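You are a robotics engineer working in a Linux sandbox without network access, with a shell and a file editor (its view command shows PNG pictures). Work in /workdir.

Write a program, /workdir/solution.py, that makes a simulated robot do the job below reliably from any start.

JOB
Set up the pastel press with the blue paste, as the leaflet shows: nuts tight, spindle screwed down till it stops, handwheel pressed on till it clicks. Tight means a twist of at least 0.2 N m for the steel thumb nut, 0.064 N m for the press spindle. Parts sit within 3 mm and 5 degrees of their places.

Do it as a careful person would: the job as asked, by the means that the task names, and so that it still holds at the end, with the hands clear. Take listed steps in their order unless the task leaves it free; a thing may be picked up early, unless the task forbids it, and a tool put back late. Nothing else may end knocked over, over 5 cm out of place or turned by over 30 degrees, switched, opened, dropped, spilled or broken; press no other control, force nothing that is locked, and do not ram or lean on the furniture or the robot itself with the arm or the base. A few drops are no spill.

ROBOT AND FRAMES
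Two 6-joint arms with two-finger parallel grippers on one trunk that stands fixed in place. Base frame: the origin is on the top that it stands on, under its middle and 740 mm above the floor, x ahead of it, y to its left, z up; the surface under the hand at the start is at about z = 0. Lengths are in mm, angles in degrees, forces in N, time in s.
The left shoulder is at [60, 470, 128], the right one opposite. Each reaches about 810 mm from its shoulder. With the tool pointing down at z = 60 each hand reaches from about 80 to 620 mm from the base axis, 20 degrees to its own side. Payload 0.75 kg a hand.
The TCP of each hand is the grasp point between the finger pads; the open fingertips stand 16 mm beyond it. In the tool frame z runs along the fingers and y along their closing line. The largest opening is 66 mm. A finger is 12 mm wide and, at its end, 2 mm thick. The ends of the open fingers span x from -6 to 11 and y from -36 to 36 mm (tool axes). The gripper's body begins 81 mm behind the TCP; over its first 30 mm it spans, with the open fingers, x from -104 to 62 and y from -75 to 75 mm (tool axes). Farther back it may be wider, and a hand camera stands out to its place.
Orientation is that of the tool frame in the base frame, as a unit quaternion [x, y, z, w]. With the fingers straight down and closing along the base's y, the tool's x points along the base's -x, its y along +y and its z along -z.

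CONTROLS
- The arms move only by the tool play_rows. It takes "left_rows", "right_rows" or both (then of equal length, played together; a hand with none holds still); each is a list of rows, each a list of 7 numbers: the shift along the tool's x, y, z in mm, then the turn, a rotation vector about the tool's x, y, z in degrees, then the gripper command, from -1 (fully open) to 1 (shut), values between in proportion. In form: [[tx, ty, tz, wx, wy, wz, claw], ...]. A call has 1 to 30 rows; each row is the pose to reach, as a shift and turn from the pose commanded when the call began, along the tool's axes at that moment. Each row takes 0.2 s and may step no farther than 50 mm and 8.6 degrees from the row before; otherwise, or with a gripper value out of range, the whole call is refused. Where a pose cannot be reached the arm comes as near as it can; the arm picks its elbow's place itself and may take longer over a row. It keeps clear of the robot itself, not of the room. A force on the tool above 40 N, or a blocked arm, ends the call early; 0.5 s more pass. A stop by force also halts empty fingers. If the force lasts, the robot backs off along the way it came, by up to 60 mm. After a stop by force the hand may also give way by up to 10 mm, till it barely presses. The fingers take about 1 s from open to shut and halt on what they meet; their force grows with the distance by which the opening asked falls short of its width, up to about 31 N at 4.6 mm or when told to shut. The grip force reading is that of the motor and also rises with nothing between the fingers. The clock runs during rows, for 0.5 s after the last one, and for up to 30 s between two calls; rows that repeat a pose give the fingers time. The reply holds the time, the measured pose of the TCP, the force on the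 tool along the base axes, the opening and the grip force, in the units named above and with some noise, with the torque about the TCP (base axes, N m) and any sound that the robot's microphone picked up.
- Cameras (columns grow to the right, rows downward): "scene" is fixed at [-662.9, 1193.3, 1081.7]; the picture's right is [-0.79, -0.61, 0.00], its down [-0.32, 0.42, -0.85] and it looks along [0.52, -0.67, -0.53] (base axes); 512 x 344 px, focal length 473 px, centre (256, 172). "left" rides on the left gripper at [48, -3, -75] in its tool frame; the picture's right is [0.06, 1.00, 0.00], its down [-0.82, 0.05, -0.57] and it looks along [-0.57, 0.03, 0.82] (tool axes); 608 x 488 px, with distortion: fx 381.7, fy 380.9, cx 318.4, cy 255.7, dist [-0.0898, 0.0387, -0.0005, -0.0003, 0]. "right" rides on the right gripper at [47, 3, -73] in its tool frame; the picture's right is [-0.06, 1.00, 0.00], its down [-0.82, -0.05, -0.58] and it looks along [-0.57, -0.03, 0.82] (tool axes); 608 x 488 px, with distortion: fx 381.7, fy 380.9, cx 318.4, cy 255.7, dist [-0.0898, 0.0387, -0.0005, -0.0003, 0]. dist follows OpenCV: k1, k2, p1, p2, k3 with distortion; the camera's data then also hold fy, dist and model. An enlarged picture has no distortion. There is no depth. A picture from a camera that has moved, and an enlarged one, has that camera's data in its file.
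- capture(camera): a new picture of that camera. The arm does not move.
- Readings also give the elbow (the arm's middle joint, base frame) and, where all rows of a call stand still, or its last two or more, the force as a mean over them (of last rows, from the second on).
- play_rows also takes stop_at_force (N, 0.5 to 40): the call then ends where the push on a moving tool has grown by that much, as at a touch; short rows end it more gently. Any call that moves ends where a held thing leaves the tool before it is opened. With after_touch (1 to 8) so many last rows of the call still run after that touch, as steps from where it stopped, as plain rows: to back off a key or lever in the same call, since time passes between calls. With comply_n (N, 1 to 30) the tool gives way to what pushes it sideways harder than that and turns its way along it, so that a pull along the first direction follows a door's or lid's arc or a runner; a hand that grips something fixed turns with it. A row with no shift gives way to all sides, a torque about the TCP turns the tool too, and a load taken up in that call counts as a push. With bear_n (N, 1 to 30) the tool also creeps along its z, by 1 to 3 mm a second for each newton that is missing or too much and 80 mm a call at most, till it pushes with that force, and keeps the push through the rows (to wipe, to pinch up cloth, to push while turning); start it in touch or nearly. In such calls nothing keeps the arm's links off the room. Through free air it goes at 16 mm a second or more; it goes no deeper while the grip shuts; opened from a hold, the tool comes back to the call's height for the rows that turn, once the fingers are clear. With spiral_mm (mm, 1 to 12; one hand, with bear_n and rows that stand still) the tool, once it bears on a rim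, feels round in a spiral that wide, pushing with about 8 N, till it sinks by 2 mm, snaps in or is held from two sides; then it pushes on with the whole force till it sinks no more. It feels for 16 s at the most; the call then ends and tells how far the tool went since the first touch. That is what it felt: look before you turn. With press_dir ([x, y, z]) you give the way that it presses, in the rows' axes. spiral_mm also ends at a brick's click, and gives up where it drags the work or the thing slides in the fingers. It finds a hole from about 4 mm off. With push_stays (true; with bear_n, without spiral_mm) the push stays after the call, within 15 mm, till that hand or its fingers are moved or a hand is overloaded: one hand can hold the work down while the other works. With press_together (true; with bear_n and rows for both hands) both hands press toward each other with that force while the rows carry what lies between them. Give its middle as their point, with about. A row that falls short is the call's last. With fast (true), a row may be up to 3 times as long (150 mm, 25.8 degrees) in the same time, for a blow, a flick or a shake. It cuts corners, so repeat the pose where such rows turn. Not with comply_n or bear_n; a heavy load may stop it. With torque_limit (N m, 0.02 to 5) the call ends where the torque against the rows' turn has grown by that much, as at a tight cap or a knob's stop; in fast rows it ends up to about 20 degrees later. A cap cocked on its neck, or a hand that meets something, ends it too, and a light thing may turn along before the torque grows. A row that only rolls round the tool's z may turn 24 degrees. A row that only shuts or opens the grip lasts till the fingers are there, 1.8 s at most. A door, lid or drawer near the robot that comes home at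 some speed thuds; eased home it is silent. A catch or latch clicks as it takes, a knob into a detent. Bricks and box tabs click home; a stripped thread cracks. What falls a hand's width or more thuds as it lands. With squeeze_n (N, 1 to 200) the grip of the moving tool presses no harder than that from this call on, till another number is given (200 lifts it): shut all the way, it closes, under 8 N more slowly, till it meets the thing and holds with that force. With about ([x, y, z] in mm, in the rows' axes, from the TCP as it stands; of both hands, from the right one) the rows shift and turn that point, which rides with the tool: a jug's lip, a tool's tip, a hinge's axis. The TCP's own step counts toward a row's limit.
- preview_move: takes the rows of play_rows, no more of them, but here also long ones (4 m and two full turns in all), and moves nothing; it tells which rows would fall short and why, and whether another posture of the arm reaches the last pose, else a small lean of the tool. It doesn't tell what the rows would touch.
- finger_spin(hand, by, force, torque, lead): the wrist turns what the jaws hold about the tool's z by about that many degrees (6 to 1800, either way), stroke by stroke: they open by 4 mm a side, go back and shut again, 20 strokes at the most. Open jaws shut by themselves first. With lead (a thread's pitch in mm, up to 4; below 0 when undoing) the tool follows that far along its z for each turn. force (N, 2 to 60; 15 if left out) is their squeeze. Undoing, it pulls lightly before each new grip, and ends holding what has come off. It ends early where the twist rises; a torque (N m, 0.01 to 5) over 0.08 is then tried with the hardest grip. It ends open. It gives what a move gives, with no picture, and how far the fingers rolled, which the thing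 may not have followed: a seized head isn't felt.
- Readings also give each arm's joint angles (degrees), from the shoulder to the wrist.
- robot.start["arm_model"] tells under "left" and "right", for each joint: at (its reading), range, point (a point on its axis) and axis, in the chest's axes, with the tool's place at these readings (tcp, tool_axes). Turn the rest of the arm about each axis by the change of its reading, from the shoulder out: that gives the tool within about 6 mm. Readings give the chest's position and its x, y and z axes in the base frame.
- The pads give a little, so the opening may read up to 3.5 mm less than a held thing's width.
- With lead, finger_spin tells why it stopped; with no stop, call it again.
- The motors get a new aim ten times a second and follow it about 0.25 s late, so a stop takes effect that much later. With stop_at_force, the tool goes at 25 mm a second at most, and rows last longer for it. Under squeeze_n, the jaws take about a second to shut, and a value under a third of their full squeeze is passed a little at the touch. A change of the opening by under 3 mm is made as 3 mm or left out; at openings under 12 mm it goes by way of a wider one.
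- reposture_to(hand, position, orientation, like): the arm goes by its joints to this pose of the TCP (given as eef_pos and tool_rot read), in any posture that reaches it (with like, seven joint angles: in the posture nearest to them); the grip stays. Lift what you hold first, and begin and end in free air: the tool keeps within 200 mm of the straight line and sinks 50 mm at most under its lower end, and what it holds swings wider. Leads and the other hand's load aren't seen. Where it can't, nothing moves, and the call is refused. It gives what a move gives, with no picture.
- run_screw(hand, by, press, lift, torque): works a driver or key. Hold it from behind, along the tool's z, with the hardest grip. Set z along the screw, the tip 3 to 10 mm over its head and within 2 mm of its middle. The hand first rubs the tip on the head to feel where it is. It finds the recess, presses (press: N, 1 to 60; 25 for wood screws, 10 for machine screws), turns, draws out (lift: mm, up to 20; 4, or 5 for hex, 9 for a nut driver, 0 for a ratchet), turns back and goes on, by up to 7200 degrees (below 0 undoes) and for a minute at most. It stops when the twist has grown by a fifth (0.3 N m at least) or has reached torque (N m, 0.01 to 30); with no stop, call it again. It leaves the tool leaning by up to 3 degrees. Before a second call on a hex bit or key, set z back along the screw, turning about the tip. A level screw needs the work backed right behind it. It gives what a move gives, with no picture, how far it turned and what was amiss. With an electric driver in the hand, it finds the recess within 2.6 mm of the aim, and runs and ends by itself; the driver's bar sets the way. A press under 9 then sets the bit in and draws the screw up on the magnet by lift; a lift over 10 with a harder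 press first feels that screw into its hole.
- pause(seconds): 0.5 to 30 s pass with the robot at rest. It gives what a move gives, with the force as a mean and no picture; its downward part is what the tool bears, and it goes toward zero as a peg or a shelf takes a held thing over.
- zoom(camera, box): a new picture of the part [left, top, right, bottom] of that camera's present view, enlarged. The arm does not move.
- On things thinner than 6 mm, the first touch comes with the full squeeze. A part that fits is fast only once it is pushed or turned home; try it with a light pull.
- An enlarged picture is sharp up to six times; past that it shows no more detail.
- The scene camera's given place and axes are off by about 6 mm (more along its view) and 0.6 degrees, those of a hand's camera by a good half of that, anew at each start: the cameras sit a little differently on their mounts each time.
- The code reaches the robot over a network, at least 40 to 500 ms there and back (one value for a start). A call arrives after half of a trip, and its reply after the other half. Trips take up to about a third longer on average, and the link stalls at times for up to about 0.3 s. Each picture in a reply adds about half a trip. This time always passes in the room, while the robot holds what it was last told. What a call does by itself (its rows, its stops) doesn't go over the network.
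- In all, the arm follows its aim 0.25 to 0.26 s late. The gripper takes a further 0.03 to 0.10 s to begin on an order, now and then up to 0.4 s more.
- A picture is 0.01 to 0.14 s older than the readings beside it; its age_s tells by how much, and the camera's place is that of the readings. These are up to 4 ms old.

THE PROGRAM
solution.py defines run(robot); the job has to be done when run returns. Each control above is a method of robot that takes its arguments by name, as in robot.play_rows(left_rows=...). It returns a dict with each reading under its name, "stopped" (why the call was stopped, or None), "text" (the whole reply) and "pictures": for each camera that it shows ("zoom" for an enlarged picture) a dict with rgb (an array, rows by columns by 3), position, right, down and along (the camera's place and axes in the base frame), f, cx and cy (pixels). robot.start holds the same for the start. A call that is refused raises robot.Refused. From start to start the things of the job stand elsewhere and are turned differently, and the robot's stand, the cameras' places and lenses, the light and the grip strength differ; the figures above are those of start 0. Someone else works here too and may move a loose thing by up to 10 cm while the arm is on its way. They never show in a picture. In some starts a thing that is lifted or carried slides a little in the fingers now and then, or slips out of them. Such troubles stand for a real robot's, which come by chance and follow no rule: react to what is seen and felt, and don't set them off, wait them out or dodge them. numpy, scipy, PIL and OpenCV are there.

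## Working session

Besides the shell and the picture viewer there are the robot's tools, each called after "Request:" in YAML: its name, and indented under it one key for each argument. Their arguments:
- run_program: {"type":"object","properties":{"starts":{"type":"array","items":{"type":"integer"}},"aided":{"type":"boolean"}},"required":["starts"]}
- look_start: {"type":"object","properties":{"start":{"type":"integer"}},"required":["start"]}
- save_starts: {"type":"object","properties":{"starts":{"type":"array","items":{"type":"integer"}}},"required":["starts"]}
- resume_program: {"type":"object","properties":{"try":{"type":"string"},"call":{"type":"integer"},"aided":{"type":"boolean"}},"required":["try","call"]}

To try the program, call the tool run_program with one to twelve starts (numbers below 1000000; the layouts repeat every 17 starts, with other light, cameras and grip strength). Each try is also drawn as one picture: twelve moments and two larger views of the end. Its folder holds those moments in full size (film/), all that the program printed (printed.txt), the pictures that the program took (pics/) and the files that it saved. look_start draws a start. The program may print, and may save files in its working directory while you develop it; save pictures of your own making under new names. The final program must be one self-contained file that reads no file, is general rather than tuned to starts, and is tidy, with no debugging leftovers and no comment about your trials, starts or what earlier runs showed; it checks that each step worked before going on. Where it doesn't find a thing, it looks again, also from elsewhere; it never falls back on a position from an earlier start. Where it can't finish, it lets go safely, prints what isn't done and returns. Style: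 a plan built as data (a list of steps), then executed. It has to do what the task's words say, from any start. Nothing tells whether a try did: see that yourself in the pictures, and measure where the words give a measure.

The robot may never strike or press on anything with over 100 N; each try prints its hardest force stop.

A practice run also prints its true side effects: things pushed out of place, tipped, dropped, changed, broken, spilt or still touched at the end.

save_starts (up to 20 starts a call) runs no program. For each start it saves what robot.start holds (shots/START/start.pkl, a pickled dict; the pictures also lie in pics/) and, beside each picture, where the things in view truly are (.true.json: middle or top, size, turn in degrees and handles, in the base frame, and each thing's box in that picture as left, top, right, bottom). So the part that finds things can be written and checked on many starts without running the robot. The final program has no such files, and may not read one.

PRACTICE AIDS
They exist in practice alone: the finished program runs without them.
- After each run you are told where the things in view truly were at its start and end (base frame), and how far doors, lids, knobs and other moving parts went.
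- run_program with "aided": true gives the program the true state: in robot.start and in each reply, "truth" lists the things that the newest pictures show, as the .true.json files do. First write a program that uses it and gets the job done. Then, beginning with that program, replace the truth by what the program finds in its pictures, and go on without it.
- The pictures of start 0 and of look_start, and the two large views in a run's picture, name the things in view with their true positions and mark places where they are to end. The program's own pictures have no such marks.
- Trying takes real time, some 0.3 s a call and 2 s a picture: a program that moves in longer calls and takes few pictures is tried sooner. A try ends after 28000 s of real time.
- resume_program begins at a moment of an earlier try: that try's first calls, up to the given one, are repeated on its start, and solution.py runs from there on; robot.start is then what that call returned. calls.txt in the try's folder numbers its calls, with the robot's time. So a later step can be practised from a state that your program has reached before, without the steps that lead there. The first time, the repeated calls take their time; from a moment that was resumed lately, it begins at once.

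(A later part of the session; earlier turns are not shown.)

```bash
cd /workdir && cat src/50_arm.py src/65_plan.py src/70_reach.py
```

```text
# ---------------------------------------------------------------- moving an arm

def eased(count):
    """Shares of the way for so many rows, starting and ending gently."""
    speeds = np.minimum(np.minimum(np.arange(count), np.arange(count)[::-1]) + 0.7, 3)
    return np.cumsum(speeds) / speeds.sum()


def row_count(start, end, step, angle=7.5):
    change = untwist(inv(start) @ end)
    return max(norm(change[:3]) / step, norm(change[3:]) / angle)


class Arm:
    """One arm: what it reads, what it was last told, and how to make it truly follow."""
    SAG = vec(0, -0.188, -0.1, -0.5, -0.3, 0)
    FRICTION, LOAD_FRICTION = vec(0.16, 0.58, 0.47, 0.16, 0.22, 0.2), vec(0, 0.08, 0, 0, 0, 0)

    def __init__(self, side, robot, readings):
        self.side, self.robot, self.readings = side, robot, readings
        self.signs = vec(-1, 1, 1, -1, 1, -1) if side == 'left' else np.ones(6)
        self.model = ArmModel(side, np.eye(4))
        self.command, self.anchored = self.model.read_tool(self.joints), False
        self.model.read_mount = inv(self.command) @ camera_pose(robot.start['pictures'][side])
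        self.claw = 1 - 2 * min(self.opening / WIDE_OPEN, 1)
        self.trim = np.zeros(6)
        self.held, self.hold, self.shut_at = None, None, 0.0
        self.clicks, self.mishaps = 0, np.zeros((0, 6))

    def reading(self, name):
        return np.array(self.readings[f'{self.side}_{name}'], float)

    @property
    def joints(self):
        read_tool = pose(Rotation.from_quat(self.reading('tool_rot')).as_matrix(), self.reading('eef_pos'))
        return self.model.sharpened(np.delete(self.reading('joint angles'), 2) * self.signs, read_tool)

    @property
    def tool(self):
        return self.model.tool(self.joints)

    @property
    def opening(self):
        return float(self.reading('width'))

    @property
    def twist(self):
        """The clockwise torque about the upright, from the last joint alone, which has the least friction."""
        along = self.model.read_tool(self.joints)[:3, 2]
        return along @ self.reading('wrist_torque') / self.tool[2, 2]

    def wariness(self, postures):
        """A cost for postures like those in which something has gone wrong."""
        return 15 * ramp(abs(postures[:, None] - self.mishaps).max(2), 45, 15).sum(1)

    def call(self, control, **arguments):
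        try:
            reply = getattr(self.robot, control)(**arguments)
        except self.robot.Refused as refusal:
            raise Trouble(f'the {self.side} arm refuses to move ({refusal})') from refusal
        self.readings.update(reply)
        self.clicks += 'snap' in reply['text']
        if reply.get('stopped') or 'heard' in reply['text']: log('   !', reply.get('stopped'), [l for l in reply['text'].split(chr(10)) if 'heard' in l])  #D
        return reply

    def look(self):
        picture = self.robot.capture(camera=self.side)['pictures'][self.side]
        read_tool = camera_pose(picture) @ inv(self.model.read_mount)
        return View(picture, self.model, self.model.sharpened(self.joints, read_tool, 0.02), self.opening)

    def lead(self, joints, sense):
        """How far the motors' aim has to lie beyond the joints when these turn in the given sense."""
        torques = gravity_torques(joints).reshape(joints.shape)
        return self.trim + self.SAG * torques + (self.FRICTION + self.LOAD_FRICTION * abs(torques)) * sense

    def strain(self):
        """How far the motors' aim lies beyond the joints now."""
        return solve_joints((inv(self.model.shoulder) @ self.command)[None])[0] - self.joints

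    def relax(self):
        """Take the lead out of the command, so that the arm does not creep on."""
        self.play([self.model.read_tool(self.joints + self.lead(self.joints, 0))])

    def anchor(self):
        """Tell the arm in absolute terms to stay where it is, so that its command is known exactly."""
        aim = self.joints + self.lead(self.joints, 0)
        command = self.model.read_tool(aim)
        with suppress(Trouble):
            self.call('reposture_to', hand=self.side, position=command[:3, 3].tolist(),
                      orientation=Rotation.from_matrix(command[:3, :3]).as_quat().tolist(),
                      like=np.insert(aim * self.signs, 2, 0).tolist())
            self.command, self.anchored = command, True
        log('   anchored', self.anchored)  #D

    def play(self, commands, angle=8.3, **options):
        """Command tool poses, a row for each. Tells whether the arm went all the way."""
        poses = [self.command]
        for command in commands:
            count, last = int(row_count(poses[-1], command, 48, angle)) + 1, poses[-1]
            poses += [between(last, command, (k + 1) / count) for k in range(count)]
        for chunk in np.array_split(poses[1:], (len(poses) + 28) // 30):
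            rows = [[*untwist(inv(self.command) @ command).round(4).tolist(), float(self.claw)] for command in chunk]
            reply = self.call('play_rows', **{f'{self.side}_rows': rows}, **options)
            if reply['stopped'] or 'out of reach' in reply['text']:
                log('   ! cut short', reply['text'].split(chr(10))[-1][:200])  #D
                self.command, self.anchored = self.model.read_tool(self.joints), False
                self.check_load()
                return False
            self.command = chunk[-1]
            self.check_load()
        return True

    def has_load(self):
        return self.held is not None and self.opening > self.shut_at - 6

    def check_load(self):
        if self.held and not self.has_load():
            raise Trouble(f'the {self.held.kind} has left the fingers')

    def sweep(self, path, learning=0.7, **options):
        """Follow rows of joint angles, leading each joint by its sag and friction, and learn from how it ends."""
        if not self.anchored:
            self.anchor()
        joints = self.joints
        middle = self.lead(joints, 0)
        runs = [np.clip((self.strain() - middle) / (self.lead(joints, 1) - middle), -1, 1)]
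        for step in np.diff(np.vstack([joints, path]), axis=0):
            runs.append(np.clip(np.where(step * runs[-1] < 0, np.clip(runs[-1], -1, 1), runs[-1]) + step / 0.1, -6, 6))
        commands = [self.model.read_tool(aim) for aim in path + self.lead(path, np.clip(runs[1:], -1, 1))]
        if not self.play(commands + commands[-1:], **options):
            return False
        surprise = np.clip(self.strain() - self.lead(self.joints, np.sign(runs[-1])), -0.5, 0.5)
        self.trim += learning * surprise * (abs(runs[-1]) == 6)
        return True

    def line(self, *targets, step=12.0):
        """Move the tool straight to each pose in turn, by about step mm a row, and so that the shoulder keeps up."""
        tools = [self.tool]
        for target in targets:
            start = tools[-1]
            count = max(row_count(start, target, step), np.ptp(self.model.joints_for([start, target])[:, 1]))
            tools += [between(start, target, share) for share in eased(int(count + 2.5))]
        if not self.sweep(self.model.joints_for(tools[1:])):
            raise Trouble(f'the {self.side} hand was stopped on its way')

    def glide(self, *offsets, step=3.0):
        """Shift the command by each offset in turn. Rows that do not turn are followed most repeatably."""
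        commands = [self.command]
        for offset in offsets:
            commands += [shift(*offset * share) @ commands[-1] for share in eased(int(norm(offset) / step + 1.5))]
        return self.play(commands[1:])

    def first_in_reach(self, tools):
        in_reach = joint_room(self.model.joints_for(tools)) > 3
        return tools[np.argmax(in_reach) if in_reach.any() else -1]

    def drawn_back(self, tool, most):
        """A pose as far back along the fingers as the arm can go, up to so many mm."""
        return self.first_in_reach([tool @ shift(0, 0, -back) for back in range(most, 15, -5)])

    def run_up(self, tool, most=30):
        """A pose, up to so many mm higher, from which coming down to the given one takes up the joints' slack."""
        outward, sideways = turn(0, 0, self.model.joints_for(tool)[0])[:3, :2].T
        return self.first_in_reach([shift(*height * UP + 5 * sideways - inward * outward) @ tool
                                    for height in np.arange(most, 0, -12.5) for inward in (0, 8, 16, 24)])

    def come_down_to(self, tool):
        self.line(self.run_up(tool), tool)

    def settle(self, goal, point, within):
        """Bring a point of the tool within so many mm of a goal, each time coming down in just the same way."""
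        run_up = (self.run_up(self.tool) - self.tool)[:3, 3]
        for attempt in range(10):
            miss = goal - apply(self.tool, point)
            log('   settle', -miss)  #D
            if norm(miss[:2]) < within * (1 + 0.2 * attempt) and -6 < miss[2] < 2.5:
                return
            if not self.glide(miss / np.sqrt(1 + 1.5 * attempt) + run_up, -run_up, step=10):
                break
        raise Trouble(f'the {self.side} arm does not come to rest where it should')

    def lower(self, height, force=4.5):
        """Go straight down to a height, or till something bears the tool. Gives what is left of the way."""
        force += max(self.reading('force')[2], 1.5)
        for _ in range(14):
            gap = self.tool[2, 3] - height
            log('   lower', gap, self.tool[:2, 3], self.reading('force'))  #D
            if gap < 0.9 or self.reading('force')[2] > force or not self.glide(-UP * np.clip(gap, 1.5, 7)):
                break
        return self.tool[2, 3] - height

    def swivel(self, start, pivot, angle, sink, **options):
        """Turn clockwise about an upright axis while sinking. Tells whether the arm went all the way."""
        if tilt(start) > 179:
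            shares = eased(int(abs(angle) / 22 + 2.3))
            return self.play([self.command @ twist(vec(0, 0, sink, 0, 0, angle) * s) for s in shares], 24, **options)
        shares = eased(int(abs(angle) / 7.5 + 2.3))
        return self.sweep(self.model.joints_for([screwed(start, pivot, angle * s, sink * s) for s in shares]), 0,
                          **options)

    def set_jaws(self, opening):
        """Choose the opening that the jaws take during the next move."""
        self.claw = 1 - 2 * np.clip(opening / WIDE_OPEN, 0, 1)

    def jaws(self, opening, **options):
        self.set_jaws(opening)
        self.play([self.command], **options)

    def close_on(self, thing, width):
        self.jaws(0, squeeze_n=SQUEEZES.get(thing.kind, 200))
        self.shut_at = self.opening
        if abs(self.opening + 1 - width) > 3:
            raise Trouble(f'the {thing.kind} was not gripped')

    def let_go(self):
        """Open the fingers and draw them back."""
        self.held = None
        self.relax()
        self.jaws(max(self.shut_at + 10, self.opening))
        self.line(self.drawn_back(self.tool, 45), step=8)


def screwed(T, pivot, angle, sink):
    """A pose turned clockwise about the upright through a point, and lowered."""
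    return shift(*pivot - sink * UP) @ turn(0, 0, -angle) @ shift(*-pivot) @ T


def turned(start, end):
    """How far a tool has turned clockwise about the upright, up to nearly a whole turn."""
    return (heading(start[:, 1]) - heading(end[:, 1]) + 10) % 360 - 10


def camera_pose(picture):
    axes = np.array([picture[name] for name in ('right', 'down', 'along')], float).T
    return pose(Rotation.from_matrix(axes).as_matrix(), picture['position'])


# ---------------------------------------------------------------- the plan

# seat: the pose in which the part ends, in the press's frame; onto: the thing that centres it there. Counted from
# the seat, the hand leads the part from entry to release. actions: the methods of Fitter that do the step.
Step = namedtuple('Step', 'title kind onto seat entry release actions', defaults=[(0, 0, 0), ('deliver',)])
PLAN = [
    Step('slide the catch tray under the bridge', 'tray', 'press', shift(-25.5, 0, 8),
         entry=(-78, 0, 4), release=(-46, 0, 0), actions=('deliver', 'slide_home')),
    Step('set the die in the bridge', 'die', 'press', shift(0, 0, 38), entry=(0, 0, 12)),
    Step('set the barrel on the die', 'barrel', 'die', shift(0, 0, 58), entry=(0, 0, 12)),
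    Step('put the blue paste in the barrel', 'slug', 'barrel', shift(0, 0, 70), entry=(0, 0, 58), release=(0, 0, 33)),
    Step('set the piston on the paste', 'piston', 'barrel', shift(0, 0, 116), entry=(0, 0, 12)),
    Step('set the yoke on the posts', 'yoke', 'press', flat(0, 0, 90, SHOULDER_Z), entry=(0, 0, 28)),
    Step('tighten the right thumb nut', 'nut', 'press', shift(0, -POST_Y, 170),
         entry=(0, 0, 14), release=(0, 0, 7.7), actions=('deliver', 'screw_down')),
    Step('tighten the left thumb nut', 'nut', 'press', shift(0, POST_Y, 170),
         entry=(0, 0, 14), release=(0, 0, 7.7), actions=('deliver', 'screw_down')),
    Step('screw the spindle down till it stops', 'spindle', 'yoke', shift(0, 0, 149),
         entry=(0, 0, 29), release=(0, 0, 10.5), actions=('deliver', 'screw_down')),
    Step('press the handwheel on till it clicks', 'handwheel', 'spindle', shift(0, 0, 210),
         entry=(0, 0, 12), release=(0, 0, 1.5), actions=('deliver', 'press_home')),
]

# How high above its foot the fingertips hold each part, and the squeeze in N of those that are soft.
TIPS = {'tray': 3, 'die': 22.5, 'barrel': 48, 'slug': 32, 'piston': 20, 'yoke': 3, 'nut': 5, 'spindle': 45,
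        'handwheel': 3.5}
SQUEEZES = {'slug': 6}

# tight: the least twist in N m.
Thread = namedtuple('Thread', 'pitch tight')
THREADS = {'nut': Thread(1.25, 0.2), 'spindle': Thread(1.75, 0.064)}


# ---------------------------------------------------------------- choosing hand and grip

PAD, FINGERTIP = vec(1, 0, 10), vec(3.7, 0, 16.3)
LEANS = (0, 10, -10, 20, -20, 32, -32, 45, -45, 58, -58)
Way = namedtuple('Way', 'cost place', defaults=(np.inf, None))
Move = namedtuple('Move', 'cost arm hold start end', defaults=(np.inf, None, None, None, None))
Stroke = namedtuple('Stroke', 'cost arm grasp angle', defaults=(np.inf, None, None, 0))


def leaning(lean):
    """The pose of a tool that leans about its closing line, with its pads round the origin."""
    return turn(0, lean, 0) @ DOWN @ shift(*-PAD)


def holds(kind, along=0.0):
    """The ways to hold a part for fitting, so far along it, each as a cost and the part's pose in the tool's frame."""
    tools = [shift(along, 0, 0) @ leaning(lean) for lean in LEANS]
    return [(abs(lean) / 2, inv(raised(tool, TIPS[kind] - lowest(tool, finger_points(0)))))
            for lean, tool in zip(LEANS, tools)]


def rim_holds(thing):
    """The ways to hold a fallen part by its widest piece, in the same form."""
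    axis = heading(thing.pose[:, 2 if thing.is_round else 0])
    tools = [shift(*thing.middle) @ turn(0, 0, axis + half) @ leaning(lean)
             for half in (0, 180) for lean in (0, 25, -25, 42, -42, 52, -52)]
    floor = thing.points[:, 2].min() + 2.5
    return [(0, inv(raised(tool, max(floor - lowest(tool, finger_points(0)), 0))) @ thing.pose) for tool in tools]


def grip_width(thing, hold):
    """How wide a thing is between the pads."""
    tips = lowest(inv(hold), finger_points(0))
    return np.ptp(apply(hold, hull([solid for solid in thing.solids if solid.z1 > tips] or thing.solids))[:, 1])


def approach_opening(thing, hold):
    return min(max(grip_width(thing, hold) + 16, np.ptp(apply(hold, hull(thing.solids))[:, 1]) + 8), WIDE_OPEN)


def alike(thing, place):
    """All the poses in which a thing fills the same space as at the given one."""
    return np.array([place @ turn(0, 0, yaw) for yaw in range(0, 360, 12 if thing.is_round else 180)])


def rocked(thing, place, angle):
    """The pose of a long thing that is tipped about one of its long lower edges."""
    edge = shift(0, -np.sign(angle) * thing.solids[0].bounds()[1][1], 0)
    return place @ edge @ turn(angle, 0, 0) @ inv(edge)


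class Planner:
    """Chooses the hand, the hold and the turn of a part with which both ends of a move are within easy reach."""

    def __init__(self, room):
        self.room = room

    def easiest(self, arm, thing, places, paths, fingers, extra_costs=0):
        """The best of several poses of a thing, given for each the poses that the tool has to pass."""
        joints = arm.model.joints_for(np.stack(paths, 1))
        slack = joint_room(joints).min(1)
        costs = (40 * ramp(slack, 16, 0) ** 2 + 30 * ramp(joints[:, 0, 2], 50, 28) + arm.wariness(joints[:, 0])
                 + abs(joints[:, 0, 3:] - (0, 75, 0)) @ (0.04, 0.04, 0.01) + extra_costs)
        costs[(slack < 2) | (np.ptp(joints, axis=1).max(1) > 70)] = np.inf
        costs[(lowest(paths[0], fingers) < 1.5) | (lowest(paths[0], HAND_POINTS) < 4)] = np.inf
        best, hand = Way(), hand_with(fingers)
        for index in np.argsort(costs):
            if costs[index] >= best.cost:
                break
            gap = self.room.clearance(arm, joints[index], hand, (thing, *self.room.arms)).min()
            cost = costs[index] + 70 * ramp(gap, 18, 0) ** 2
            if gap > 2 and cost < best.cost:
                best = Way(cost, places[index])
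        return best

    def from_above(self, arm, thing, hold, places, extra_costs):
        """The best of several poses of a thing to come down to, and to rise from."""
        paths = [raised(places @ inv(hold), up) @ shift(0, 0, -back)
                 for up, back in ((0, 0), (20, 0), (50, 0), (25, 45), (0, 90))]
        return self.easiest(arm, thing, places, paths, finger_points(approach_opening(thing, hold)), extra_costs)

    def on_table(self, arm, thing, hold, place, rocks=(0,)):
        """The easiest way to take a thing from a place, or to leave it there; the jaws may rock it by some angles."""
        places = np.vstack([alike(thing, rocked(thing, place, angle)) for angle in rocks])
        slope = abs((places @ inv(hold))[:, 2, 1])
        return self.from_above(arm, thing, hold, places, np.where(slope < 0.4, 280 * slope, np.inf))

    def on_spot(self, arm, thing, hold, spot):
        """The easiest way to leave a thing on a free spot: upright, or else so nearly that it rights itself."""
        axis = np.cross(UP, hold[2, :3])
        angles = (0, 20, 35, 50, 60, 68, 80) if norm(axis) > 0.3 else (0,)
        tilted = np.array([resting(thing.kind, 0, 0, turn(*angle * axis / max(norm(axis), 0.3))).pose for angle in angles])
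        tools = tilted @ inv(hold)
        falls = np.maximum(2.5 - lowest(tools, finger_points(approach_opening(thing, hold))),
                           9 - lowest(tools, HAND_POINTS)).clip(min=0)
        costs = np.where(falls < 15, np.add(angles, 3 * falls), np.inf)
        places = [flat(*spot, yaw, fall) @ place for place, fall in zip(tilted, falls) for yaw in range(0, 360, 15)]
        return self.from_above(arm, thing, hold, np.array(places), costs.repeat(24))

    def on_press(self, arm, thing, hold, step):
        """The easiest way to lead a part to its seat."""
        press = self.room.all('press')[0].pose
        places = alike(thing, press @ step.seat)
        paths = [shift(*press[:3, :3] @ offset) @ places @ inv(hold)
                 for offset in (step.release, np.add(step.release, step.entry) / 2, step.entry + 20 * UP)]
        fingers = finger_points(grip_width(thing, hold) + 9)
        return self.easiest(arm, thing, places, paths + [paths[0] @ shift(0, 0, -35)], fingers[fingers[:, 2] < 5])

    def best_move(self, thing, choice, finish):
        """The best move of a thing, with a choice of holds, to where finish(arm, thing, hold) finds a way."""
        best, rocks = Move(), (0,) if thing.is_round or tilt(thing.pose) > 3 else (0, 6, -6, 12, -12, 20, -20)
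        for cost, hold in choice:
            for arm in self.room.arms:
                end = finish(arm, thing, hold) if cost < best.cost else Way()
                begin = self.on_table(arm, thing, hold, thing.pose, rocks) if cost + end.cost < best.cost else Way()
                if cost + begin.cost + end.cost < best.cost:
                    best = Move(cost + begin.cost + end.cost, arm, hold, begin.place, end.place)
        return best

    def free_spots(self, thing):
        """Spots on the table with room for a thing, first those between it and the press."""
        press = self.room.all('press')[0]
        space = [Drum(norm(thing.points - thing.middle, axis=1).max(), 0, 40)]
        grid = [vec(x, y) for x in range(100, 520, 45) for y in range(-360, 361, 45)]
        for spot in sorted(grid, key=lambda spot: norm(spot - thing.at[:2]) + norm(spot - press.at[:2])):
            if self.room.gap_round(Thing('space', shift(*spot, 0), 'loose', space), (thing,)) > 25:
                yield spot

    def aside(self, thing, first_move, finish):
        """The move, as first_move finds it for a way to end, that brings a thing to where it can be finished from."""
        moves = []
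        for spot in self.free_spots(thing):
            move = first_move(partial(self.on_spot, spot=spot))
            if move.arm:
                then = self.best_move(standing(thing.kind, *spot, heading(move.end[:, 0])), holds(thing.kind), finish)
                moves += [move._replace(cost=move.cost + then.cost)] * bool(then.arm)
            if len(moves) == 4:
                break
        return min(moves, key=lambda move: move.cost, default=Move())

    def best_stroke(self, thing, step):
        """The arm, first grasp and angle of the strokes that screw a part down soonest."""
        best = Stroke()
        for cost, hold in holds(thing.kind):
            if cost >= best.cost:
                break
            fingers = finger_points(approach_opening(thing, hold))
            hand = hand_with(fingers[fingers[:, 2] < 5])
            grasps = np.array([turn(0, 0, -yaw) @ inv(hold) for yaw in range(0, 720, 10)])
            for arm in self.room.arms:
                low, high = (arm.model.joints_for(raised(thing.pose, up) @ grasps)
                             for up in (step.seat[2, 3] - thing.at[2], 22))
                free = (joint_room(low) > 8) & (joint_room(high) > 3)
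                free[free] = self.room.clearance(arm, low[free], hand, (thing, *self.room.arms)) > 5
                length, wary = 0, cost + arm.wariness(low).max() / 3
                for i in range(1, len(grasps)):
                    length = length + 1 if free[i - 1:i + 1].all() and abs(low[i] - low[i - 1]).max() < 25 else 0
                    if length >= 5 and wary + 400 / length < best.cost:
                        best = Stroke(wary + 400 / length, arm, grasps[i - length], 10 * length)
        return best

    def best_push(self, thing):
        """The arm and grasp with which the shut fingers bear most squarely on top of a part."""
        moves = []
        for lean in LEANS[:7]:
            hold = inv(shift(0, 0, np.ptp(thing.points[:, 2])) @ turn(0, lean, 0) @ DOWN @ shift(*-FINGERTIP))
            places = alike(thing, thing.pose)
            for arm in self.room.arms:
                way = self.easiest(arm, thing, places, [raised(places, up) @ inv(hold) for up in (0, 30)],
                                   finger_points(0))
                moves.append(Move(abs(lean) + way.cost + norm(arm.tool[:3, 3] - thing.at) / 60, arm, hold, way.place))
        return min(moves, key=lambda move: move.cost)
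```

```bash
cd /workdir && cat src/20_kin.py tools/build.sh dev/devrun.py dev/hooks.py dev/corpus.py dev/rec.py tools/ed.py tools/lg.sh; ls runs | tail -20; df -h /workdir | tail -1
```

```text
# ---------------------------------------------------------------- arm model

SHOULDERS = {'left': vec(60, 470, 127.7), 'right': vec(60, -470, 127.7)}
LINKS = np.array([(0, 0, 0), (0, 0, 0), (59.55, 0, 300.1), (0, 0, 200), (0, 0, 100), (0, 0, 199.5)])
JOINT_AXES = (2, 1, 1, 2, 1, 2)
LOWEST, HIGHEST = vec(-170, -95, 27, -120, 14, -171), vec(170, 67, 168, 120, 124.5, 171)
LINK_MASSES = ((1, (20, 0, 200), 0.8), (2, (0, 0, 105), 0.3), (3, (0, 0, 50), 0.4), (5, (0, 0, -100), 0.9))


def link_frames(joints):
    """The six link frames (the last is the tool) about the shoulder, for each row of joint angles."""
    angles = np.radians(np.atleast_2d(joints))
    frames = np.tile(np.eye(4), (len(angles), 6, 1, 1))
    frames[:, :, :3, 3] = LINKS
    for i, axis in enumerate(JOINT_AXES):
        a, b = (axis + 1) % 3, (axis + 2) % 3
        frames[:, i, a, a] = frames[:, i, b, b] = np.cos(angles[:, i])
        frames[:, i, b, a], frames[:, i, a, b] = np.sin(angles[:, i]), -np.sin(angles[:, i])
        if i:
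            frames[:, i] = frames[:, i - 1] @ frames[:, i]
    return frames


def solve_joints(tools):
    """Joint angles, elbow up, for tool poses about the shoulder; out of reach the arm is left straight."""
    wrist = tools[:, :3, 3] - LINKS[5, 2] * tools[:, :3, 2]
    upper, lower, knee = norm(LINKS[2]), 300.0, np.arctan2(LINKS[2, 0], LINKS[2, 2])
    bend = np.arccos(np.clip(((wrist ** 2).sum(1) - upper ** 2 - lower ** 2) / (2 * upper * lower), -1, 1))
    joints = np.zeros((len(tools), 6))
    joints[:, 0] = np.arctan2(wrist[:, 1], wrist[:, 0])
    joints[:, 1] = (np.arctan2(norm(wrist[:, :2], axis=1), wrist[:, 2]) - knee
                    - np.arctan2(lower * np.sin(bend), upper + lower * np.cos(bend)))
    joints[:, 2] = bend + knee
    R = link_frames(np.degrees(joints))[:, 2, :3, :3].transpose(0, 2, 1) @ tools[:, :3, :3]
    joints[:, 3] = np.arctan2(R[:, 1, 2], R[:, 0, 2])
    joints[:, 4] = np.arccos(np.clip(R[:, 2, 2], -1, 1))
    joints[:, 5] = np.arctan2(R[:, 2, 1], -R[:, 2, 0])
    return np.degrees(joints)


def joint_room(joints):
    """Degrees left to the nearest joint limit; below zero where a posture cannot be taken."""
    camera_to_forearm = np.maximum(97 - joints[..., 4], 143 - abs(joints[..., 5]))
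    return np.minimum(np.minimum(joints - LOWEST, HIGHEST - joints).min(-1), camera_to_forearm)


def turning_effect(axes, origins, point):
    """Columns of shift and turn of a point for one degree about each of the axes."""
    return np.c_[np.radians(np.cross(axes, point - origins)), axes].T


def frame_effect(frame, point):
    """Columns of shift and turn of a point for a unit twist of the frame that carries it."""
    return np.c_[np.r_[frame[:3, :3], np.zeros((3, 3))], turning_effect(frame[:3, :3].T, frame[:3, 3], point)]


def joint_effect(frames, point):
    return turning_effect(frames[range(6), :3, JOINT_AXES], frames[:, :3, 3], point)


def gravity_torques(joints):
    frames = link_frames(joints)
    torques = np.zeros((len(frames), 6))
    for link, centre, mass in LINK_MASSES:
        levers = (frames[:, link] @ vec(*centre, 1))[:, None, :3] - frames[:, :link + 1, :3, 3]
        axes = frames[:, range(link + 1), :3, JOINT_AXES[:link + 1]].transpose(1, 0, 2)
        torques[:, :link + 1] += (axes[..., 1] * levers[..., 0] - axes[..., 0] * levers[..., 1]) * mass * 9.81e-3
    return torques


class ArmModel:
    """Where tool and camera truly are for given motor angles.

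    errors has a row each for joint zeros, sag per N m, joint scale, the arm's footing and the camera's mount.
    """
    SPREAD = np.array([(1.5, 1, 1, 4, 2, 5), (0, .05, .1, .3, .3, 0), (.002,) * 6, (3, 4, 2, .35, .35, 0),
                       (2.2, 2.2, 6, .25, .25, .25)]) + 1e-6
    MIDDLE = vec(0, 10, 70, 0, 100, 0)

    def __init__(self, side, mount):
        self.shoulder = shift(*SHOULDERS[side])
        self.read_mount = mount
        self.errors = np.zeros((5, 6))

    @property
    def footing(self):
        return self.shoulder @ twist(self.errors[3])

    @property
    def mount(self):
        return self.read_mount @ twist(self.errors[4])

    def deflection(self, joints):
        return self.errors[0] + self.errors[1] * gravity_torques(joints) + self.errors[2] * (joints - self.MIDDLE)

    def frames(self, joints):
        return self.footing @ link_frames(joints + self.deflection(joints))

    def tool(self, joints):
        return self.frames(joints)[0, 5]

    def read_tool(self, joints):
        return self.shoulder @ link_frames(joints)[0, 5]

    def joints_for(self, tools):
        """Motor angles that truly bring the tool to a pose, or to each of many."""
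        tools = np.asarray(tools)
        true = solve_joints(inv(self.footing) @ tools.reshape(-1, 4, 4))
        return (true - self.deflection(true - self.errors[0])).reshape(*tools.shape[:-2], 6)

    def sharpened(self, joints, read_tool, trust=1.0):
        """Rounded joint readings, improved with the tool pose that was read."""
        joints, rounded = joints.copy(), joints
        weights = vec(1, 1, 1, 9, 9, 9)
        for _ in range(2):
            frames = self.shoulder @ link_frames(joints)[0]
            J = joint_effect(frames, frames[5, :3, 3])
            miss = np.r_[(read_tool - frames[5])[:3, 3], untwist(read_tool @ inv(frames[5]))[3:]]
            joints += np.linalg.solve(J.T * weights @ J + 9 * trust * np.eye(6),
                                      J.T @ (weights * miss) + 9 * trust * (rounded - joints))
        return joints

    def error_effect(self, joints, point, in_hand):
        """How a point that rides with the camera moves with each entry of errors."""
        frames = self.frames(joints)[0]
        J = joint_effect(frames, point)
        arm = np.c_[J, J * gravity_torques(joints), J * (joints - self.MIDDLE), frame_effect(self.footing, point)]
        return np.c_[arm * (not in_hand), frame_effect(frames[5] @ self.mount, point)]


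#!/bin/sh
cd /workdir && cat src/*.py | python3 -c "import sys; print(sys.stdin.read().rstrip())" > dev/prog.py && python3 -c "import sys; sys.path.insert(0,'/workdir/dev'); import prog"
import sys; sys.path[:0]=['/workdir/dev','/workdir/tools']
from prog import *
import prog, hooks, traceback, shutil
from hooks import log, checkpoint
from rec import Rec
def full(robot,upto=99,before=None):
    shutil.copy('/workdir/dev/prog.py','prog_used.txt')
    r=Rec(robot); hooks.S.update(rec=r,on=True)
    try:
        if r.start['clock']>1:
            f=hooks.restore(r)
            for a in f.arms: a.anchored=False
        else:
            f=Fitter(r); f.next=0
            f.eyes.survey(['holder']+[s.kind for s in PLAN]); checkpoint(f,'survey')
        if before: before(f)
        while f.next<min(upto,len(PLAN)):
            f.carry_out(PLAN[f.next]); f.next+=1; checkpoint(f,'done %d %s'%(f.next,PLAN[f.next-1].kind))
        f.room.park(); log('FINISHED',f.arms[0].readings['clock'])
    except Exception: log('FAILED',traceback.format_exc())
    finally: r.save()
"""development hooks: logging, overlays, checkpoints"""
import numpy as np, cv2, pickle, os, glob, io, time
np.set_printoptions(precision=2,suppress=True,linewidth=220)
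S=dict(rec=None,base=0,on=False,fitter=None)
def ncall(): return S['base']+S['rec'].n if S['rec'] else 0
KIND={'catch tray':'tray','brass die':'die','steel barrel':'barrel','blue paste slug':'slug','white piston':'piston','red yoke':'yoke','steel thumb nut':'nut','press spindle':'spindle','black handwheel':'handwheel','press leaflet':'leaflet'}
def log(*a):
    if a and a[0] is None:
        import prog
        th,press=a[1:]; T=[t for t in (S['rec'] and S['rec'].truth or []) if KIND.get(t['name'])==th.kind]
        if not T: return
        true=np.array([round((press.at[0]-10)/50)*50+10,round(press.at[1]/50)*50,0])
        h=prog.hull(th.solids); P=prog.shift(*true)@prog.inv(press.pose)@th.pose; mid=prog.apply(P,(0,0,h[:,2].max()/2))
        t=min(T,key=lambda t:np.linalg.norm(mid-t['centre']))
        a=('   TRUTH',th.kind,'true-believed',t['centre']-mid,'at',t['centre']-true,'yaw',t['yaw'],'tilt',t['tilt'],'believed tilt',prog.tilt(P))
    if S['on']:
        with open('log.txt','a') as f: print('[%d]'%ncall(),*[round(float(x),2) if isinstance(x,(float,np.floating)) else x for x in a],file=f)
    elif os.environ.get('V'): print(*[round(float(x),2) if isinstance(x,(float,np.floating)) else x for x in a])
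def show(view,solids,place,c=(0,255,0)):
    if not S['on']: return
    import prog
    os.makedirs('ov',exist_ok=True)
    if not hasattr(view,'n'): view.n=ncall()
    f='ov/%04d.png'%view.n
    im=cv2.imread(f) if os.path.exists(f) else view.rgb[:,:,::-1].copy()
    _,px,_=view.outline(solids,place,[(view.fingers,prog.inv(view.model.mount))])
    for u in px[::2]: cv2.circle(im,tuple(np.round(u*8).astype(int)),3,c,-1,cv2.LINE_AA,3)
    cv2.imwrite(f,im)
class P(pickle.Pickler):
    def persistent_id(s,o): return 'robot' if o is S['rec'] and o is not None else None
def loadck(f,robot=None):
    u=pickle.Unpickler(open(f,'rb')); u.persistent_load=lambda i:robot
    return u.load()
def checkpoint(fitter,name,pause=True):
    if not S['on']: return
    if pause: fitter.arms[0].call('pause',seconds=0.5)
    r=fitter.arms[0].readings; os.makedirs('ck',exist_ok=True)
    with open('ck/%04d_%s.pkl'%(ncall(),'_'.join('%.1f'%x for x in [r['clock'],*r['left_eef_pos'],*r['right_eef_pos']])),'wb') as f: P(f).dump(fitter)
    log('CHECKPOINT',name,r['clock'])
def restore(rec):
    r=rec.start; key=np.array([r['clock'],*r['left_eef_pos'],*r['right_eef_pos']])
    def d(f): return np.linalg.norm((np.array(os.path.basename(f)[:-4].split('_')[1:],float)-key)*[2,1,1,1,1,1,1])
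    f=min(sorted(glob.glob('/workdir/runs/*/ck/*.pkl'),reverse=True),key=d,default=None)
    if f is None or d(f)>15: return None
    S['base']=int(os.path.basename(f)[:4]); log('restored',f,d(f))
    fit=loadck(f,rec); fit.arms[0].readings.update(r)
    import prog
    for t in fit.room.things:
        if t.kind in prog.SHAPES: t.solids=prog.SHAPES[t.kind]
    return fit
"""views of aided runs with the true poses of things (in the program's frame)"""
import sys; sys.path[:0]=['/workdir/dev','/workdir/tools']
import numpy as np, cv2, pickle, glob, os, hooks
from prog import *
from hooks import KIND
np.set_printoptions(precision=2,suppress=True,linewidth=220)
class LazyView(View):
    @property
    def rgb(s):
        if CACHE.get('f')!=s.file: CACHE.update(f=s.file,rgb=cv2.imread(s.file)[:,:,::-1].copy())
        return CACHE['rgb']
    @rgb.setter
    def rgb(s,v): pass
CACHE={}
def views_of(run,ck=-1):
    d='/workdir/runs/'+run; L=pickle.load(open(d+'/log.pkl','rb'))
    f=hooks.loadck(sorted(glob.glob(d+'/ck/*.pkl'))[ck]); press=f.eyes.press; press.solids=SHAPES['press']
    W=press.pose@inv(shift(round((press.at[0]-10)/50)*50+10,round(press.at[1]/50)*50,0))
    files=[x for x in sorted(glob.glob(d+'/pics/*.png'),key=lambda f:int(os.path.basename(f).split('_')[0])) if not os.path.basename(x).startswith('000_')]
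    out=[]; k=0; R=f.arms[0].readings
    for i,(n,kw,r) in enumerate(L):
        pics=r['pictures']
        if n=='capture' and kw['camera']!='scene':
            arm=f.arms[kw['camera']=='right']; p=dict(pics[kw['camera']],rgb=None)
            v=LazyView(p,arm.model,arm.model.sharpened(arm.joints,camera_pose(p)@inv(arm.model.read_mount),0.02),arm.opening)
            v.file,v.call,v.run,v.arm=files[k],i,run,arm
            v.things=[press,Thing('holder',press.pose@shift(-25,-220,0))]
            for t in r.get('truth',[]):
                kind=KIND.get(t['name'])
                if kind and kind!='leaflet':
                    z=t['foot_top_z'][0]; z=177.7 if kind=='nut' and z==178 else 159.5 if kind=='spindle' and z in(159,160) else z
                    th=Thing(kind,W@flat(*t['centre'][:2],t['yaw']+90*(kind=='tray'),z)); th.tilt=t['tilt']; th.t=t
                    th.held=arm.reading('finger_force')>4 and norm(apply(v.tool,PAD)-t['centre'])<32 and abs(arm.opening-GRIPS[kind].width)<4
                    v.things.append(th)
            out.append(v)
        if i: k+=len(pics)
        R.update(r)
    return f,out
def draw(view,items,scale=1.0,crop=None):
    im=cv2.resize(view.rgb[:,:,::-1],None,fx=scale,fy=scale,interpolation=cv2.INTER_CUBIC).copy()
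    for solids,place,c in items:
        _,px,_=view.outline(solids,place,[(view.fingers,inv(view.model.mount))])
        for u in px: cv2.circle(im,tuple(np.round(((u+.5)*scale-.5)*8).astype(int)),int(4*max(1,scale/2)),c,-1,cv2.LINE_AA,3)
    if crop is not None:
        (x,y),h=crop; im=cv2.getRectSubPix(im,(int(2*h*scale),int(2*h*scale)),(float(x*scale),float(y*scale)))
    return im
def sheet(ims,cols,out='/workdir/tmp/a.png'):
    h=max(i.shape[0] for i in ims); w=max(i.shape[1] for i in ims); M=np.zeros((-(-len(ims)//cols)*h,cols*w,3),np.uint8)
    for k,i in enumerate(ims): M[k//cols*h:k//cols*h+i.shape[0],k%cols*w:k%cols*w+i.shape[1]]=i
    cv2.imwrite(out,M)
import pickle
class Rec:
    """robot stand-in that logs every call"""
    def __init__(s,robot):
        s.robot=robot; s.log=[]; s.start=robot.start; s.Refused=robot.Refused; s.keep('start',{},robot.start); s.n=0; s.truth=robot.start.get('truth')
    def keep(s,name,kw,r):
        d={k:v for k,v in r.items() if k!='pictures'}
        d['pictures']={c:{a:b for a,b in p.items() if a!='rgb'} for c,p in r.get('pictures',{}).items()}
        s.log.append((name,kw,d))
    def __getattr__(s,name):
        if name.startswith('__'): raise AttributeError(name)
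        def f(**kw):
            s.n+=1
            r=getattr(s.robot,name)(**kw); s.keep(name,kw,r)
            if 'truth' in r: s.truth=r['truth']
            return r
        return f
    def save(s): pickle.dump(s.log,open('log.pkl','wb'))
def sub(f,a,b,n=1):
    f='/workdir/src/'+[x for x in __import__('os').listdir('/workdir/src') if x.startswith(f)][0] if not '/' in f else f
    s=open(f).read(); assert s.count(a)>=1,(f,a); assert n==0 or s.count(a)==1,('many',f,a); open(f,'w').write(s.replace(a,b))
#!/bin/sh
# lg.sh RUN from to [exclude-regex]
awk -v a=$2 -v b=$3 '{n=substr($1,2)+0; if($1 ~ /^\[/){on=(n>=a&&n<=b)}; if(on)print}' /workdir/runs/$1/log.txt | grep -Ev "${4:-route}" | sed 's/np.int32//g; s/  */ /g; s/\[ /[/g; s/ \]/]/g' | cut -c1-${W:-200}
023_start3
024_start3
025_start3
026_start3
027_start3
028_start0
028_start1
028_start10
028_start12
028_start2
028_start3
028_start4
028_start5
028_start6
028_start7
028_start8
028_start9
029_start1
029_start11
029_start14
/dev/vda        252G  3.2G   78G   4% /
```

```bash
cd /workdir && cat > tools/final.sh <<'EOF'
#!/bin/sh
cd /workdir && sh tools/build.sh && python3 - <<'P'
import re
s=''.join(l for l in open('dev/prog.py') if not l.rstrip().endswith('#D'))
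open('solution.py','w').write(s)
P
python3 -c "import sys; sys.path.insert(0,'/workdir'); import solution; print('ok', len(open('/workdir/solution.py').read().splitlines()))"
EOF
cat > tools/dev.sh <<'EOF'
#!/bin/sh
cd /workdir && sh tools/build.sh && cp tmp/sol_dev.py solution.py && cat solution.py
EOF
sh tools/final.sh; grep -n "log(\|show(" solution.py | grep -v "np.log"; python3 -m pyflakes solution.py 2>&1 | head; awk 'length>120' solution.py | wc -l; cat tmp/sol_dev.py
```

```text
ok 1971
python3.13: No module named pyflakes
8
import sys; sys.path.insert(0,'/workdir/dev')
from devrun import full
def run(robot): full(robot)
```

Request:
run_program:
  starts: [19,21,22,23]

```text
start 19: the program ran to its end; ended at 1144 s after 562 calls; force stops 0; side effects: none; picture: runs/030_start19/film.png
truly, at the start (base frame, mm): catch tray middle [360.0, 322.0, 8.0], turned -30.0 degrees; brass die middle [466.0, 108.0, 16.0], turned -26.0 degrees; steel barrel middle [227.0, 0.0, 35.0], turned -22.0 degrees; blue paste slug middle [452.0, -136.0, 23.0], turned -88.0 degrees; white piston middle [361.0, 123.0, 16.0], turned 162.0 degrees; red yoke middle [246.0, -367.0, 11.0], turned 146.0 degrees; steel thumb nut middle [276.0, -233.0, 8.0], turned -107.0 degrees; steel thumb nut middle [482.0, -278.0, 8.0], turned -170.0 degrees; press spindle middle [329.0, -241.0, 37.0], turned 157.0 degrees; black handwheel middle [62.0, -180.0, 9.0], turned 124.0 degrees; press leaflet middle [627.0, 181.0, 133.0], turned -86.0 degrees
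truly, at the end (base frame, mm): catch tray middle [335.0, -99.0, 16.0], turned 90.0 degrees; brass die middle [361.0, -100.0, 54.0], turned -54.0 degrees; steel barrel middle [361.0, -100.0, 93.0], turned -33.0 degrees; blue paste slug middle [361.0, -101.0, 93.0], turned -65.0 degrees; white piston middle [362.0, -101.0, 132.0], turned 102.0 degrees; red yoke middle [359.0, -101.0, 167.0], turned -90.0 degrees; steel thumb nut middle [360.0, -42.0, 177.0], turned -91.0 degrees; steel thumb nut middle [360.0, -158.0, 177.0], turned 135.0 degrees; press spindle middle [359.0, -101.0, 186.0], turned -81.0 degrees; black handwheel middle [359.0, -101.0, 219.0], turned 76.0 degrees
Done: slide the catch tray under the bridge.
Done: set the die in the bridge.
Done: set the barrel on the die.
Done: put the blue paste in the barrel.
Done: set the piston on the paste.
Done: set the yoke on the posts.
Done: tighten the right thumb nut.
Done: tighten the left thumb nut.
Done: screw the spindle down till it stops.
Done: press the handwheel on till it clicks.

start 21: the program ran to its end; ended at 1172 s after 605 calls; force stops 0; side effects: none; picture: runs/030_start21/film.png
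truly, at the start (base frame, mm): catch tray middle [240.0, 166.0, 8.0], turned -18.0 degrees; brass die middle [236.0, 337.0, 16.0], turned -177.0 degrees; steel barrel middle [141.0, 143.0, 35.0], turned -33.0 degrees; blue paste slug middle [379.0, 173.0, 23.0], turned 139.0 degrees; white piston middle [399.0, 51.0, 16.0], turned -165.0 degrees; red yoke middle [8.0, -234.0, 11.0], turned 54.0 degrees; steel thumb nut middle [407.0, -87.0, 8.0], turned -55.0 degrees; steel thumb nut middle [310.0, -424.0, 8.0], turned -100.0 degrees; press spindle middle [261.0, -235.0, 37.0], turned 139.0 degrees; black handwheel middle [159.0, -125.0, 9.0], turned 85.0 degrees; press leaflet middle [589.0, 295.0, 133.0], turned -94.0 degrees
truly, at the end (base frame, mm): catch tray middle [285.0, -50.0, 16.0], turned 90.0 degrees; brass die middle [310.0, -50.0, 54.0], turned 39.0 degrees; steel barrel middle [310.0, -51.0, 93.0], turned 136.0 degrees; white piston middle [310.0, -51.0, 132.0], turned -117.0 degrees; red yoke middle [310.0, -51.0, 167.0], turned 90.0 degrees; steel thumb nut middle [310.0, -108.0, 177.0], turned -36.0 degrees; steel thumb nut middle [310.0, 8.0, 177.0], turned -111.0 degrees; black handwheel middle [310.0, -51.0, 219.0], turned 73.0 degrees; press leaflet middle [589.0, 295.0, 133.0], turned -94.0 degrees
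While trying to slide the catch tray under the bridge: the tray is not where it was.
While trying to slide the catch tray under the bridge: the tray has swung in the fingers.
Done: slide the catch tray under the bridge.
Done: set the die in the bridge.
Done: set the barrel on the die.
Done: put the blue paste in the barrel.
Done: set the piston on the paste.
Done: set the yoke on the posts.
Done: tighten the right thumb nut.
Done: tighten the left thumb nut.
Done: screw the spindle down till it stops.
Done: press the handwheel on till it clicks.

start 22: the program ran to its end; ended at 1112 s after 579 calls; force stops 0; side effects: none; picture: runs/030_start22/film.png
truly, at the start (base frame, mm): catch tray middle [210.0, 386.0, 8.0], turned -67.0 degrees; brass die middle [205.0, 285.0, 16.0], turned -6.0 degrees; steel barrel middle [468.0, -41.0, 35.0], turned 96.0 degrees; blue paste slug middle [442.0, 194.0, 23.0], turned -13.0 degrees; white piston middle [336.0, 170.0, 16.0], turned -69.0 degrees; red yoke middle [337.0, -279.0, 11.0], turned -146.0 degrees; steel thumb nut middle [425.0, 86.0, 8.0], turned -160.0 degrees; steel thumb nut middle [484.0, -101.0, 8.0], turned -179.0 degrees; press spindle middle [212.0, -230.0, 37.0], turned -154.0 degrees; black handwheel middle [175.0, -155.0, 9.0], turned -149.0 degrees; press leaflet middle [606.0, 293.0, 133.0], turned -92.0 degrees
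truly, at the end (base frame, mm): catch tray middle [285.0, -1.0, 16.0], turned 90.0 degrees; steel barrel middle [310.0, 0.0, 93.0], turned 170.0 degrees; white piston middle [310.0, 0.0, 132.0], turned -93.0 degrees; red yoke middle [310.0, -1.0, 167.0], turned -91.0 degrees; steel thumb nut middle [310.0, 58.0, 177.0], turned 175.0 degrees; steel thumb nut middle [310.0, -58.0, 177.0], turned 175.0 degrees; black handwheel middle [310.0, -1.0, 219.0], turned -131.0 degrees; press leaflet middle [606.0, 293.0, 133.0], turned -92.0 degrees
Done: slide the catch tray under the bridge.
Done: set the die in the bridge.
Done: set the barrel on the die.
Done: put the blue paste in the barrel.
Done: set the piston on the paste.
Done: set the yoke on the posts.
Done: tighten the right thumb nut.
Done: tighten the left thumb nut.
Done: screw the spindle down till it stops.
Done: press the handwheel on till it clicks.

start 23: the program ran to its end; ended at 1869 s after 910 calls; force stops 0; side effects: none; picture: runs/030_start23/film.png
truly, at the start (base frame, mm): catch tray middle [286.0, 315.0, 8.0], turned -91.0 degrees; brass die middle [407.0, 307.0, 16.0], turned 55.0 degrees; steel barrel middle [472.0, 96.0, 35.0], turned -131.0 degrees; blue paste slug middle [149.0, 347.0, 23.0], turned -160.0 degrees; white piston middle [145.0, 149.0, 16.0], turned -119.0 degrees; red yoke middle [405.0, -270.0, 11.0], turned 133.0 degrees; steel thumb nut middle [119.0, -58.0, 8.0], turned 126.0 degrees; steel thumb nut middle [200.0, -10.0, 8.0], turned 153.0 degrees; press spindle middle [201.0, -259.0, 37.0], turned -146.0 degrees; black handwheel middle [198.0, -183.0, 9.0], turned -29.0 degrees
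truly, at the end (base frame, mm): catch tray middle [335.0, 99.0, 16.0], turned 90.0 degrees; brass die middle [360.0, 100.0, 54.0], turned 20.0 degrees; steel barrel middle [359.0, 100.0, 93.0], turned 74.0 degrees; white piston middle [359.0, 100.0, 132.0], turned -96.0 degrees; red yoke middle [361.0, 100.0, 167.0], turned -90.0 degrees; steel thumb nut middle [327.0, -50.0, 8.0], turned -15.0 degrees; steel thumb nut middle [360.0, 42.0, 185.0], turned 44.0 degrees; press spindle middle [201.0, -259.0, 37.0], turned -146.0 degrees; black handwheel middle [198.0, -183.0, 9.0], turned -29.0 degrees; press leaflet middle [625.0, 483.0, 133.0], turned -89.0 degrees
While trying to slide the catch tray under the bridge: the tray has swung in the fingers.
Done: slide the catch tray under the bridge.
Done: set the die in the bridge.
Done: set the barrel on the die.
Done: put the blue paste in the barrel.
Done: set the piston on the paste.
Done: set the yoke on the posts.
While trying to tighten the right thumb nut: the nut is not where it was.
While trying to tighten the right thumb nut: the nut is not where it was.
While trying to tighten the right thumb nut: the nut cannot be lined up.
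While trying to tighten the right thumb nut: the nut cannot be lined up.
While trying to tighten the right thumb nut: the left arm does not come to rest where it should.
While trying to tighten the right thumb nut: the nut cannot be lined up.
While trying to tighten the right thumb nut: the left arm does not come to rest where it should.
While trying to tighten the right thumb nut: the left arm does not come to rest where it should.
While trying to tighten the right thumb nut: the right arm does not come to rest where it should.
While trying to tighten the right thumb nut: the nut does not go in.
Stopped because it was not possible to tighten the right thumb nut. Not done: tighten the right thumb nut; tighten the left thumb nut; screw the spindle down till it stops; press the handwheel on till it clicks.
```

View /workdir/runs/030_start23/film.png

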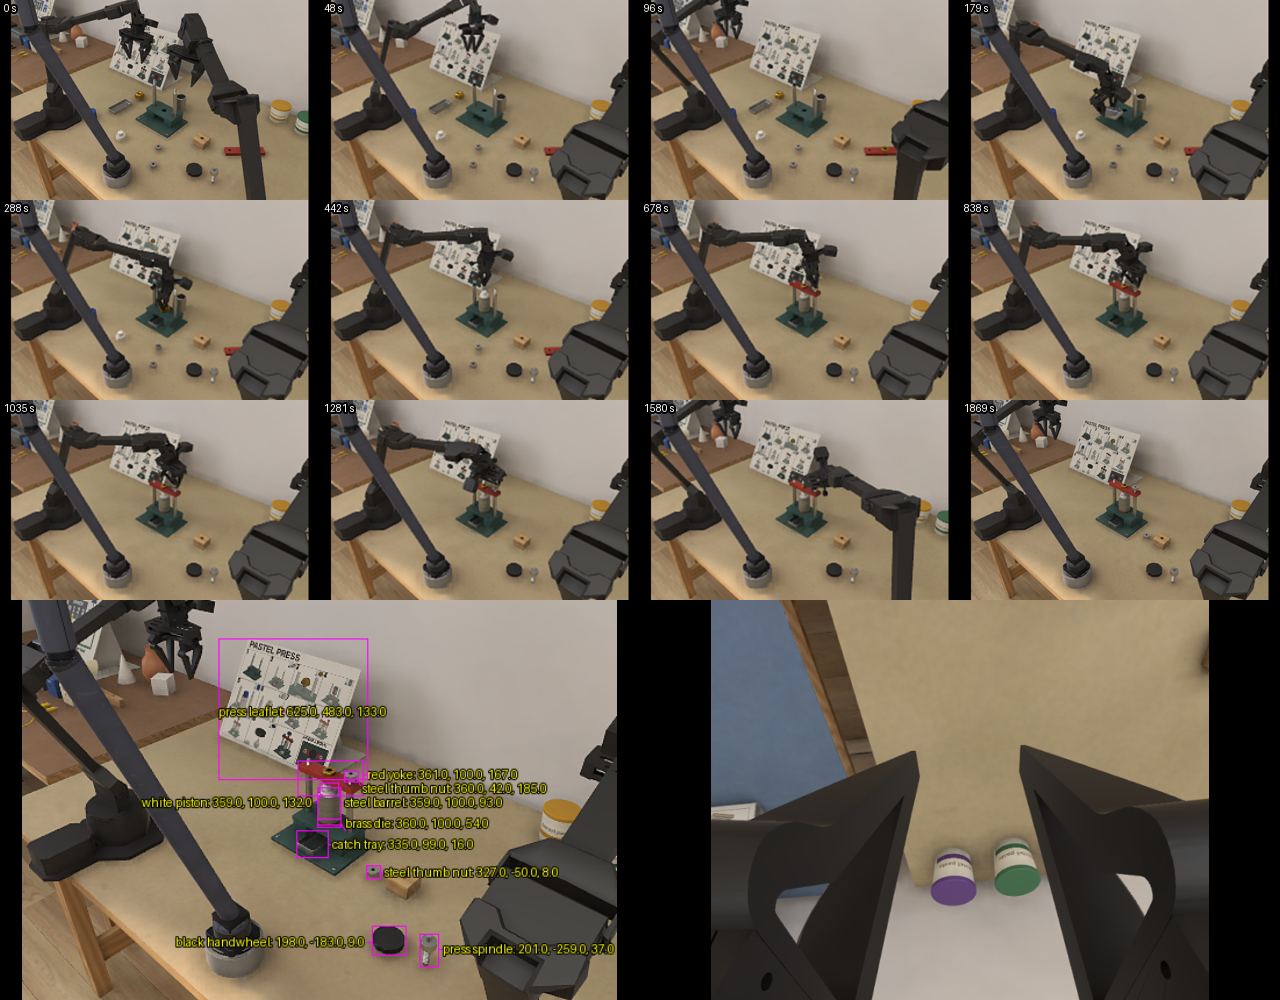

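```bash
cd /workdir; cp solution.py tmp/solution_v1.py; ls runs/030_start23 runs/030_start23/pics | tail -100 | tr '\n' ' '; sed -n 1,5p runs/030_start23/calls.txt | cut -c1-200
```

```text
691_left.json 691_left.png 701_left.json 701_left.png 705_left.json 705_left.png 710_left.json 710_left.png 714_left.json 714_left.png 719_left.json 719_left.png 726_left.json 726_left.png 729_left.json 729_left.png 735_left.json 735_left.png 751_left.json 751_left.png 776_left.json 776_left.png 778_left.json 778_left.png 782_right.json 782_right.png 784_right.json 784_right.png 794_right.json 794_right.png 801_right.json 801_right.png 804_right.json 804_right.png 809_right.json 809_right.png 815_right.json 815_right.png 820_right.json 820_right.png 826_right.json 826_right.png 830_right.json 830_right.png 834_right.json 834_right.png 839_right.json 839_right.png 846_right.json 846_right.png 851_right.json 851_right.png 855_right.json 855_right.png 857_right.json 857_right.png 863_right.json 863_right.png 869_right.json 869_right.png 884_right.json 884_right.png 887_right.json 887_right.png 893_right.json 893_right.png 899_right.json 899_right.png 902_right.json 902_right.png 907_right.json 907_right.png 914_right.json 914_right.png 918_right.json 918_right.png 923_right.json 923_right.png 925_right.json 925_right.png 930_right.json 930_right.png 935_right.json 935_right.png 937_right.json 937_right.png 942_right.json 942_right.png 944_right.json 944_right.png 949_right.json 949_right.png 953_right.json 953_right.png 955_right.json 955_right.png 960_right.json 960_right.png 964_right.json 964_right.png 1 0.9 s reposture_to
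2 6.5 s play_rows
3 7.4 s reposture_to
4 12.4 s play_rows
5 12.6 s capture
```

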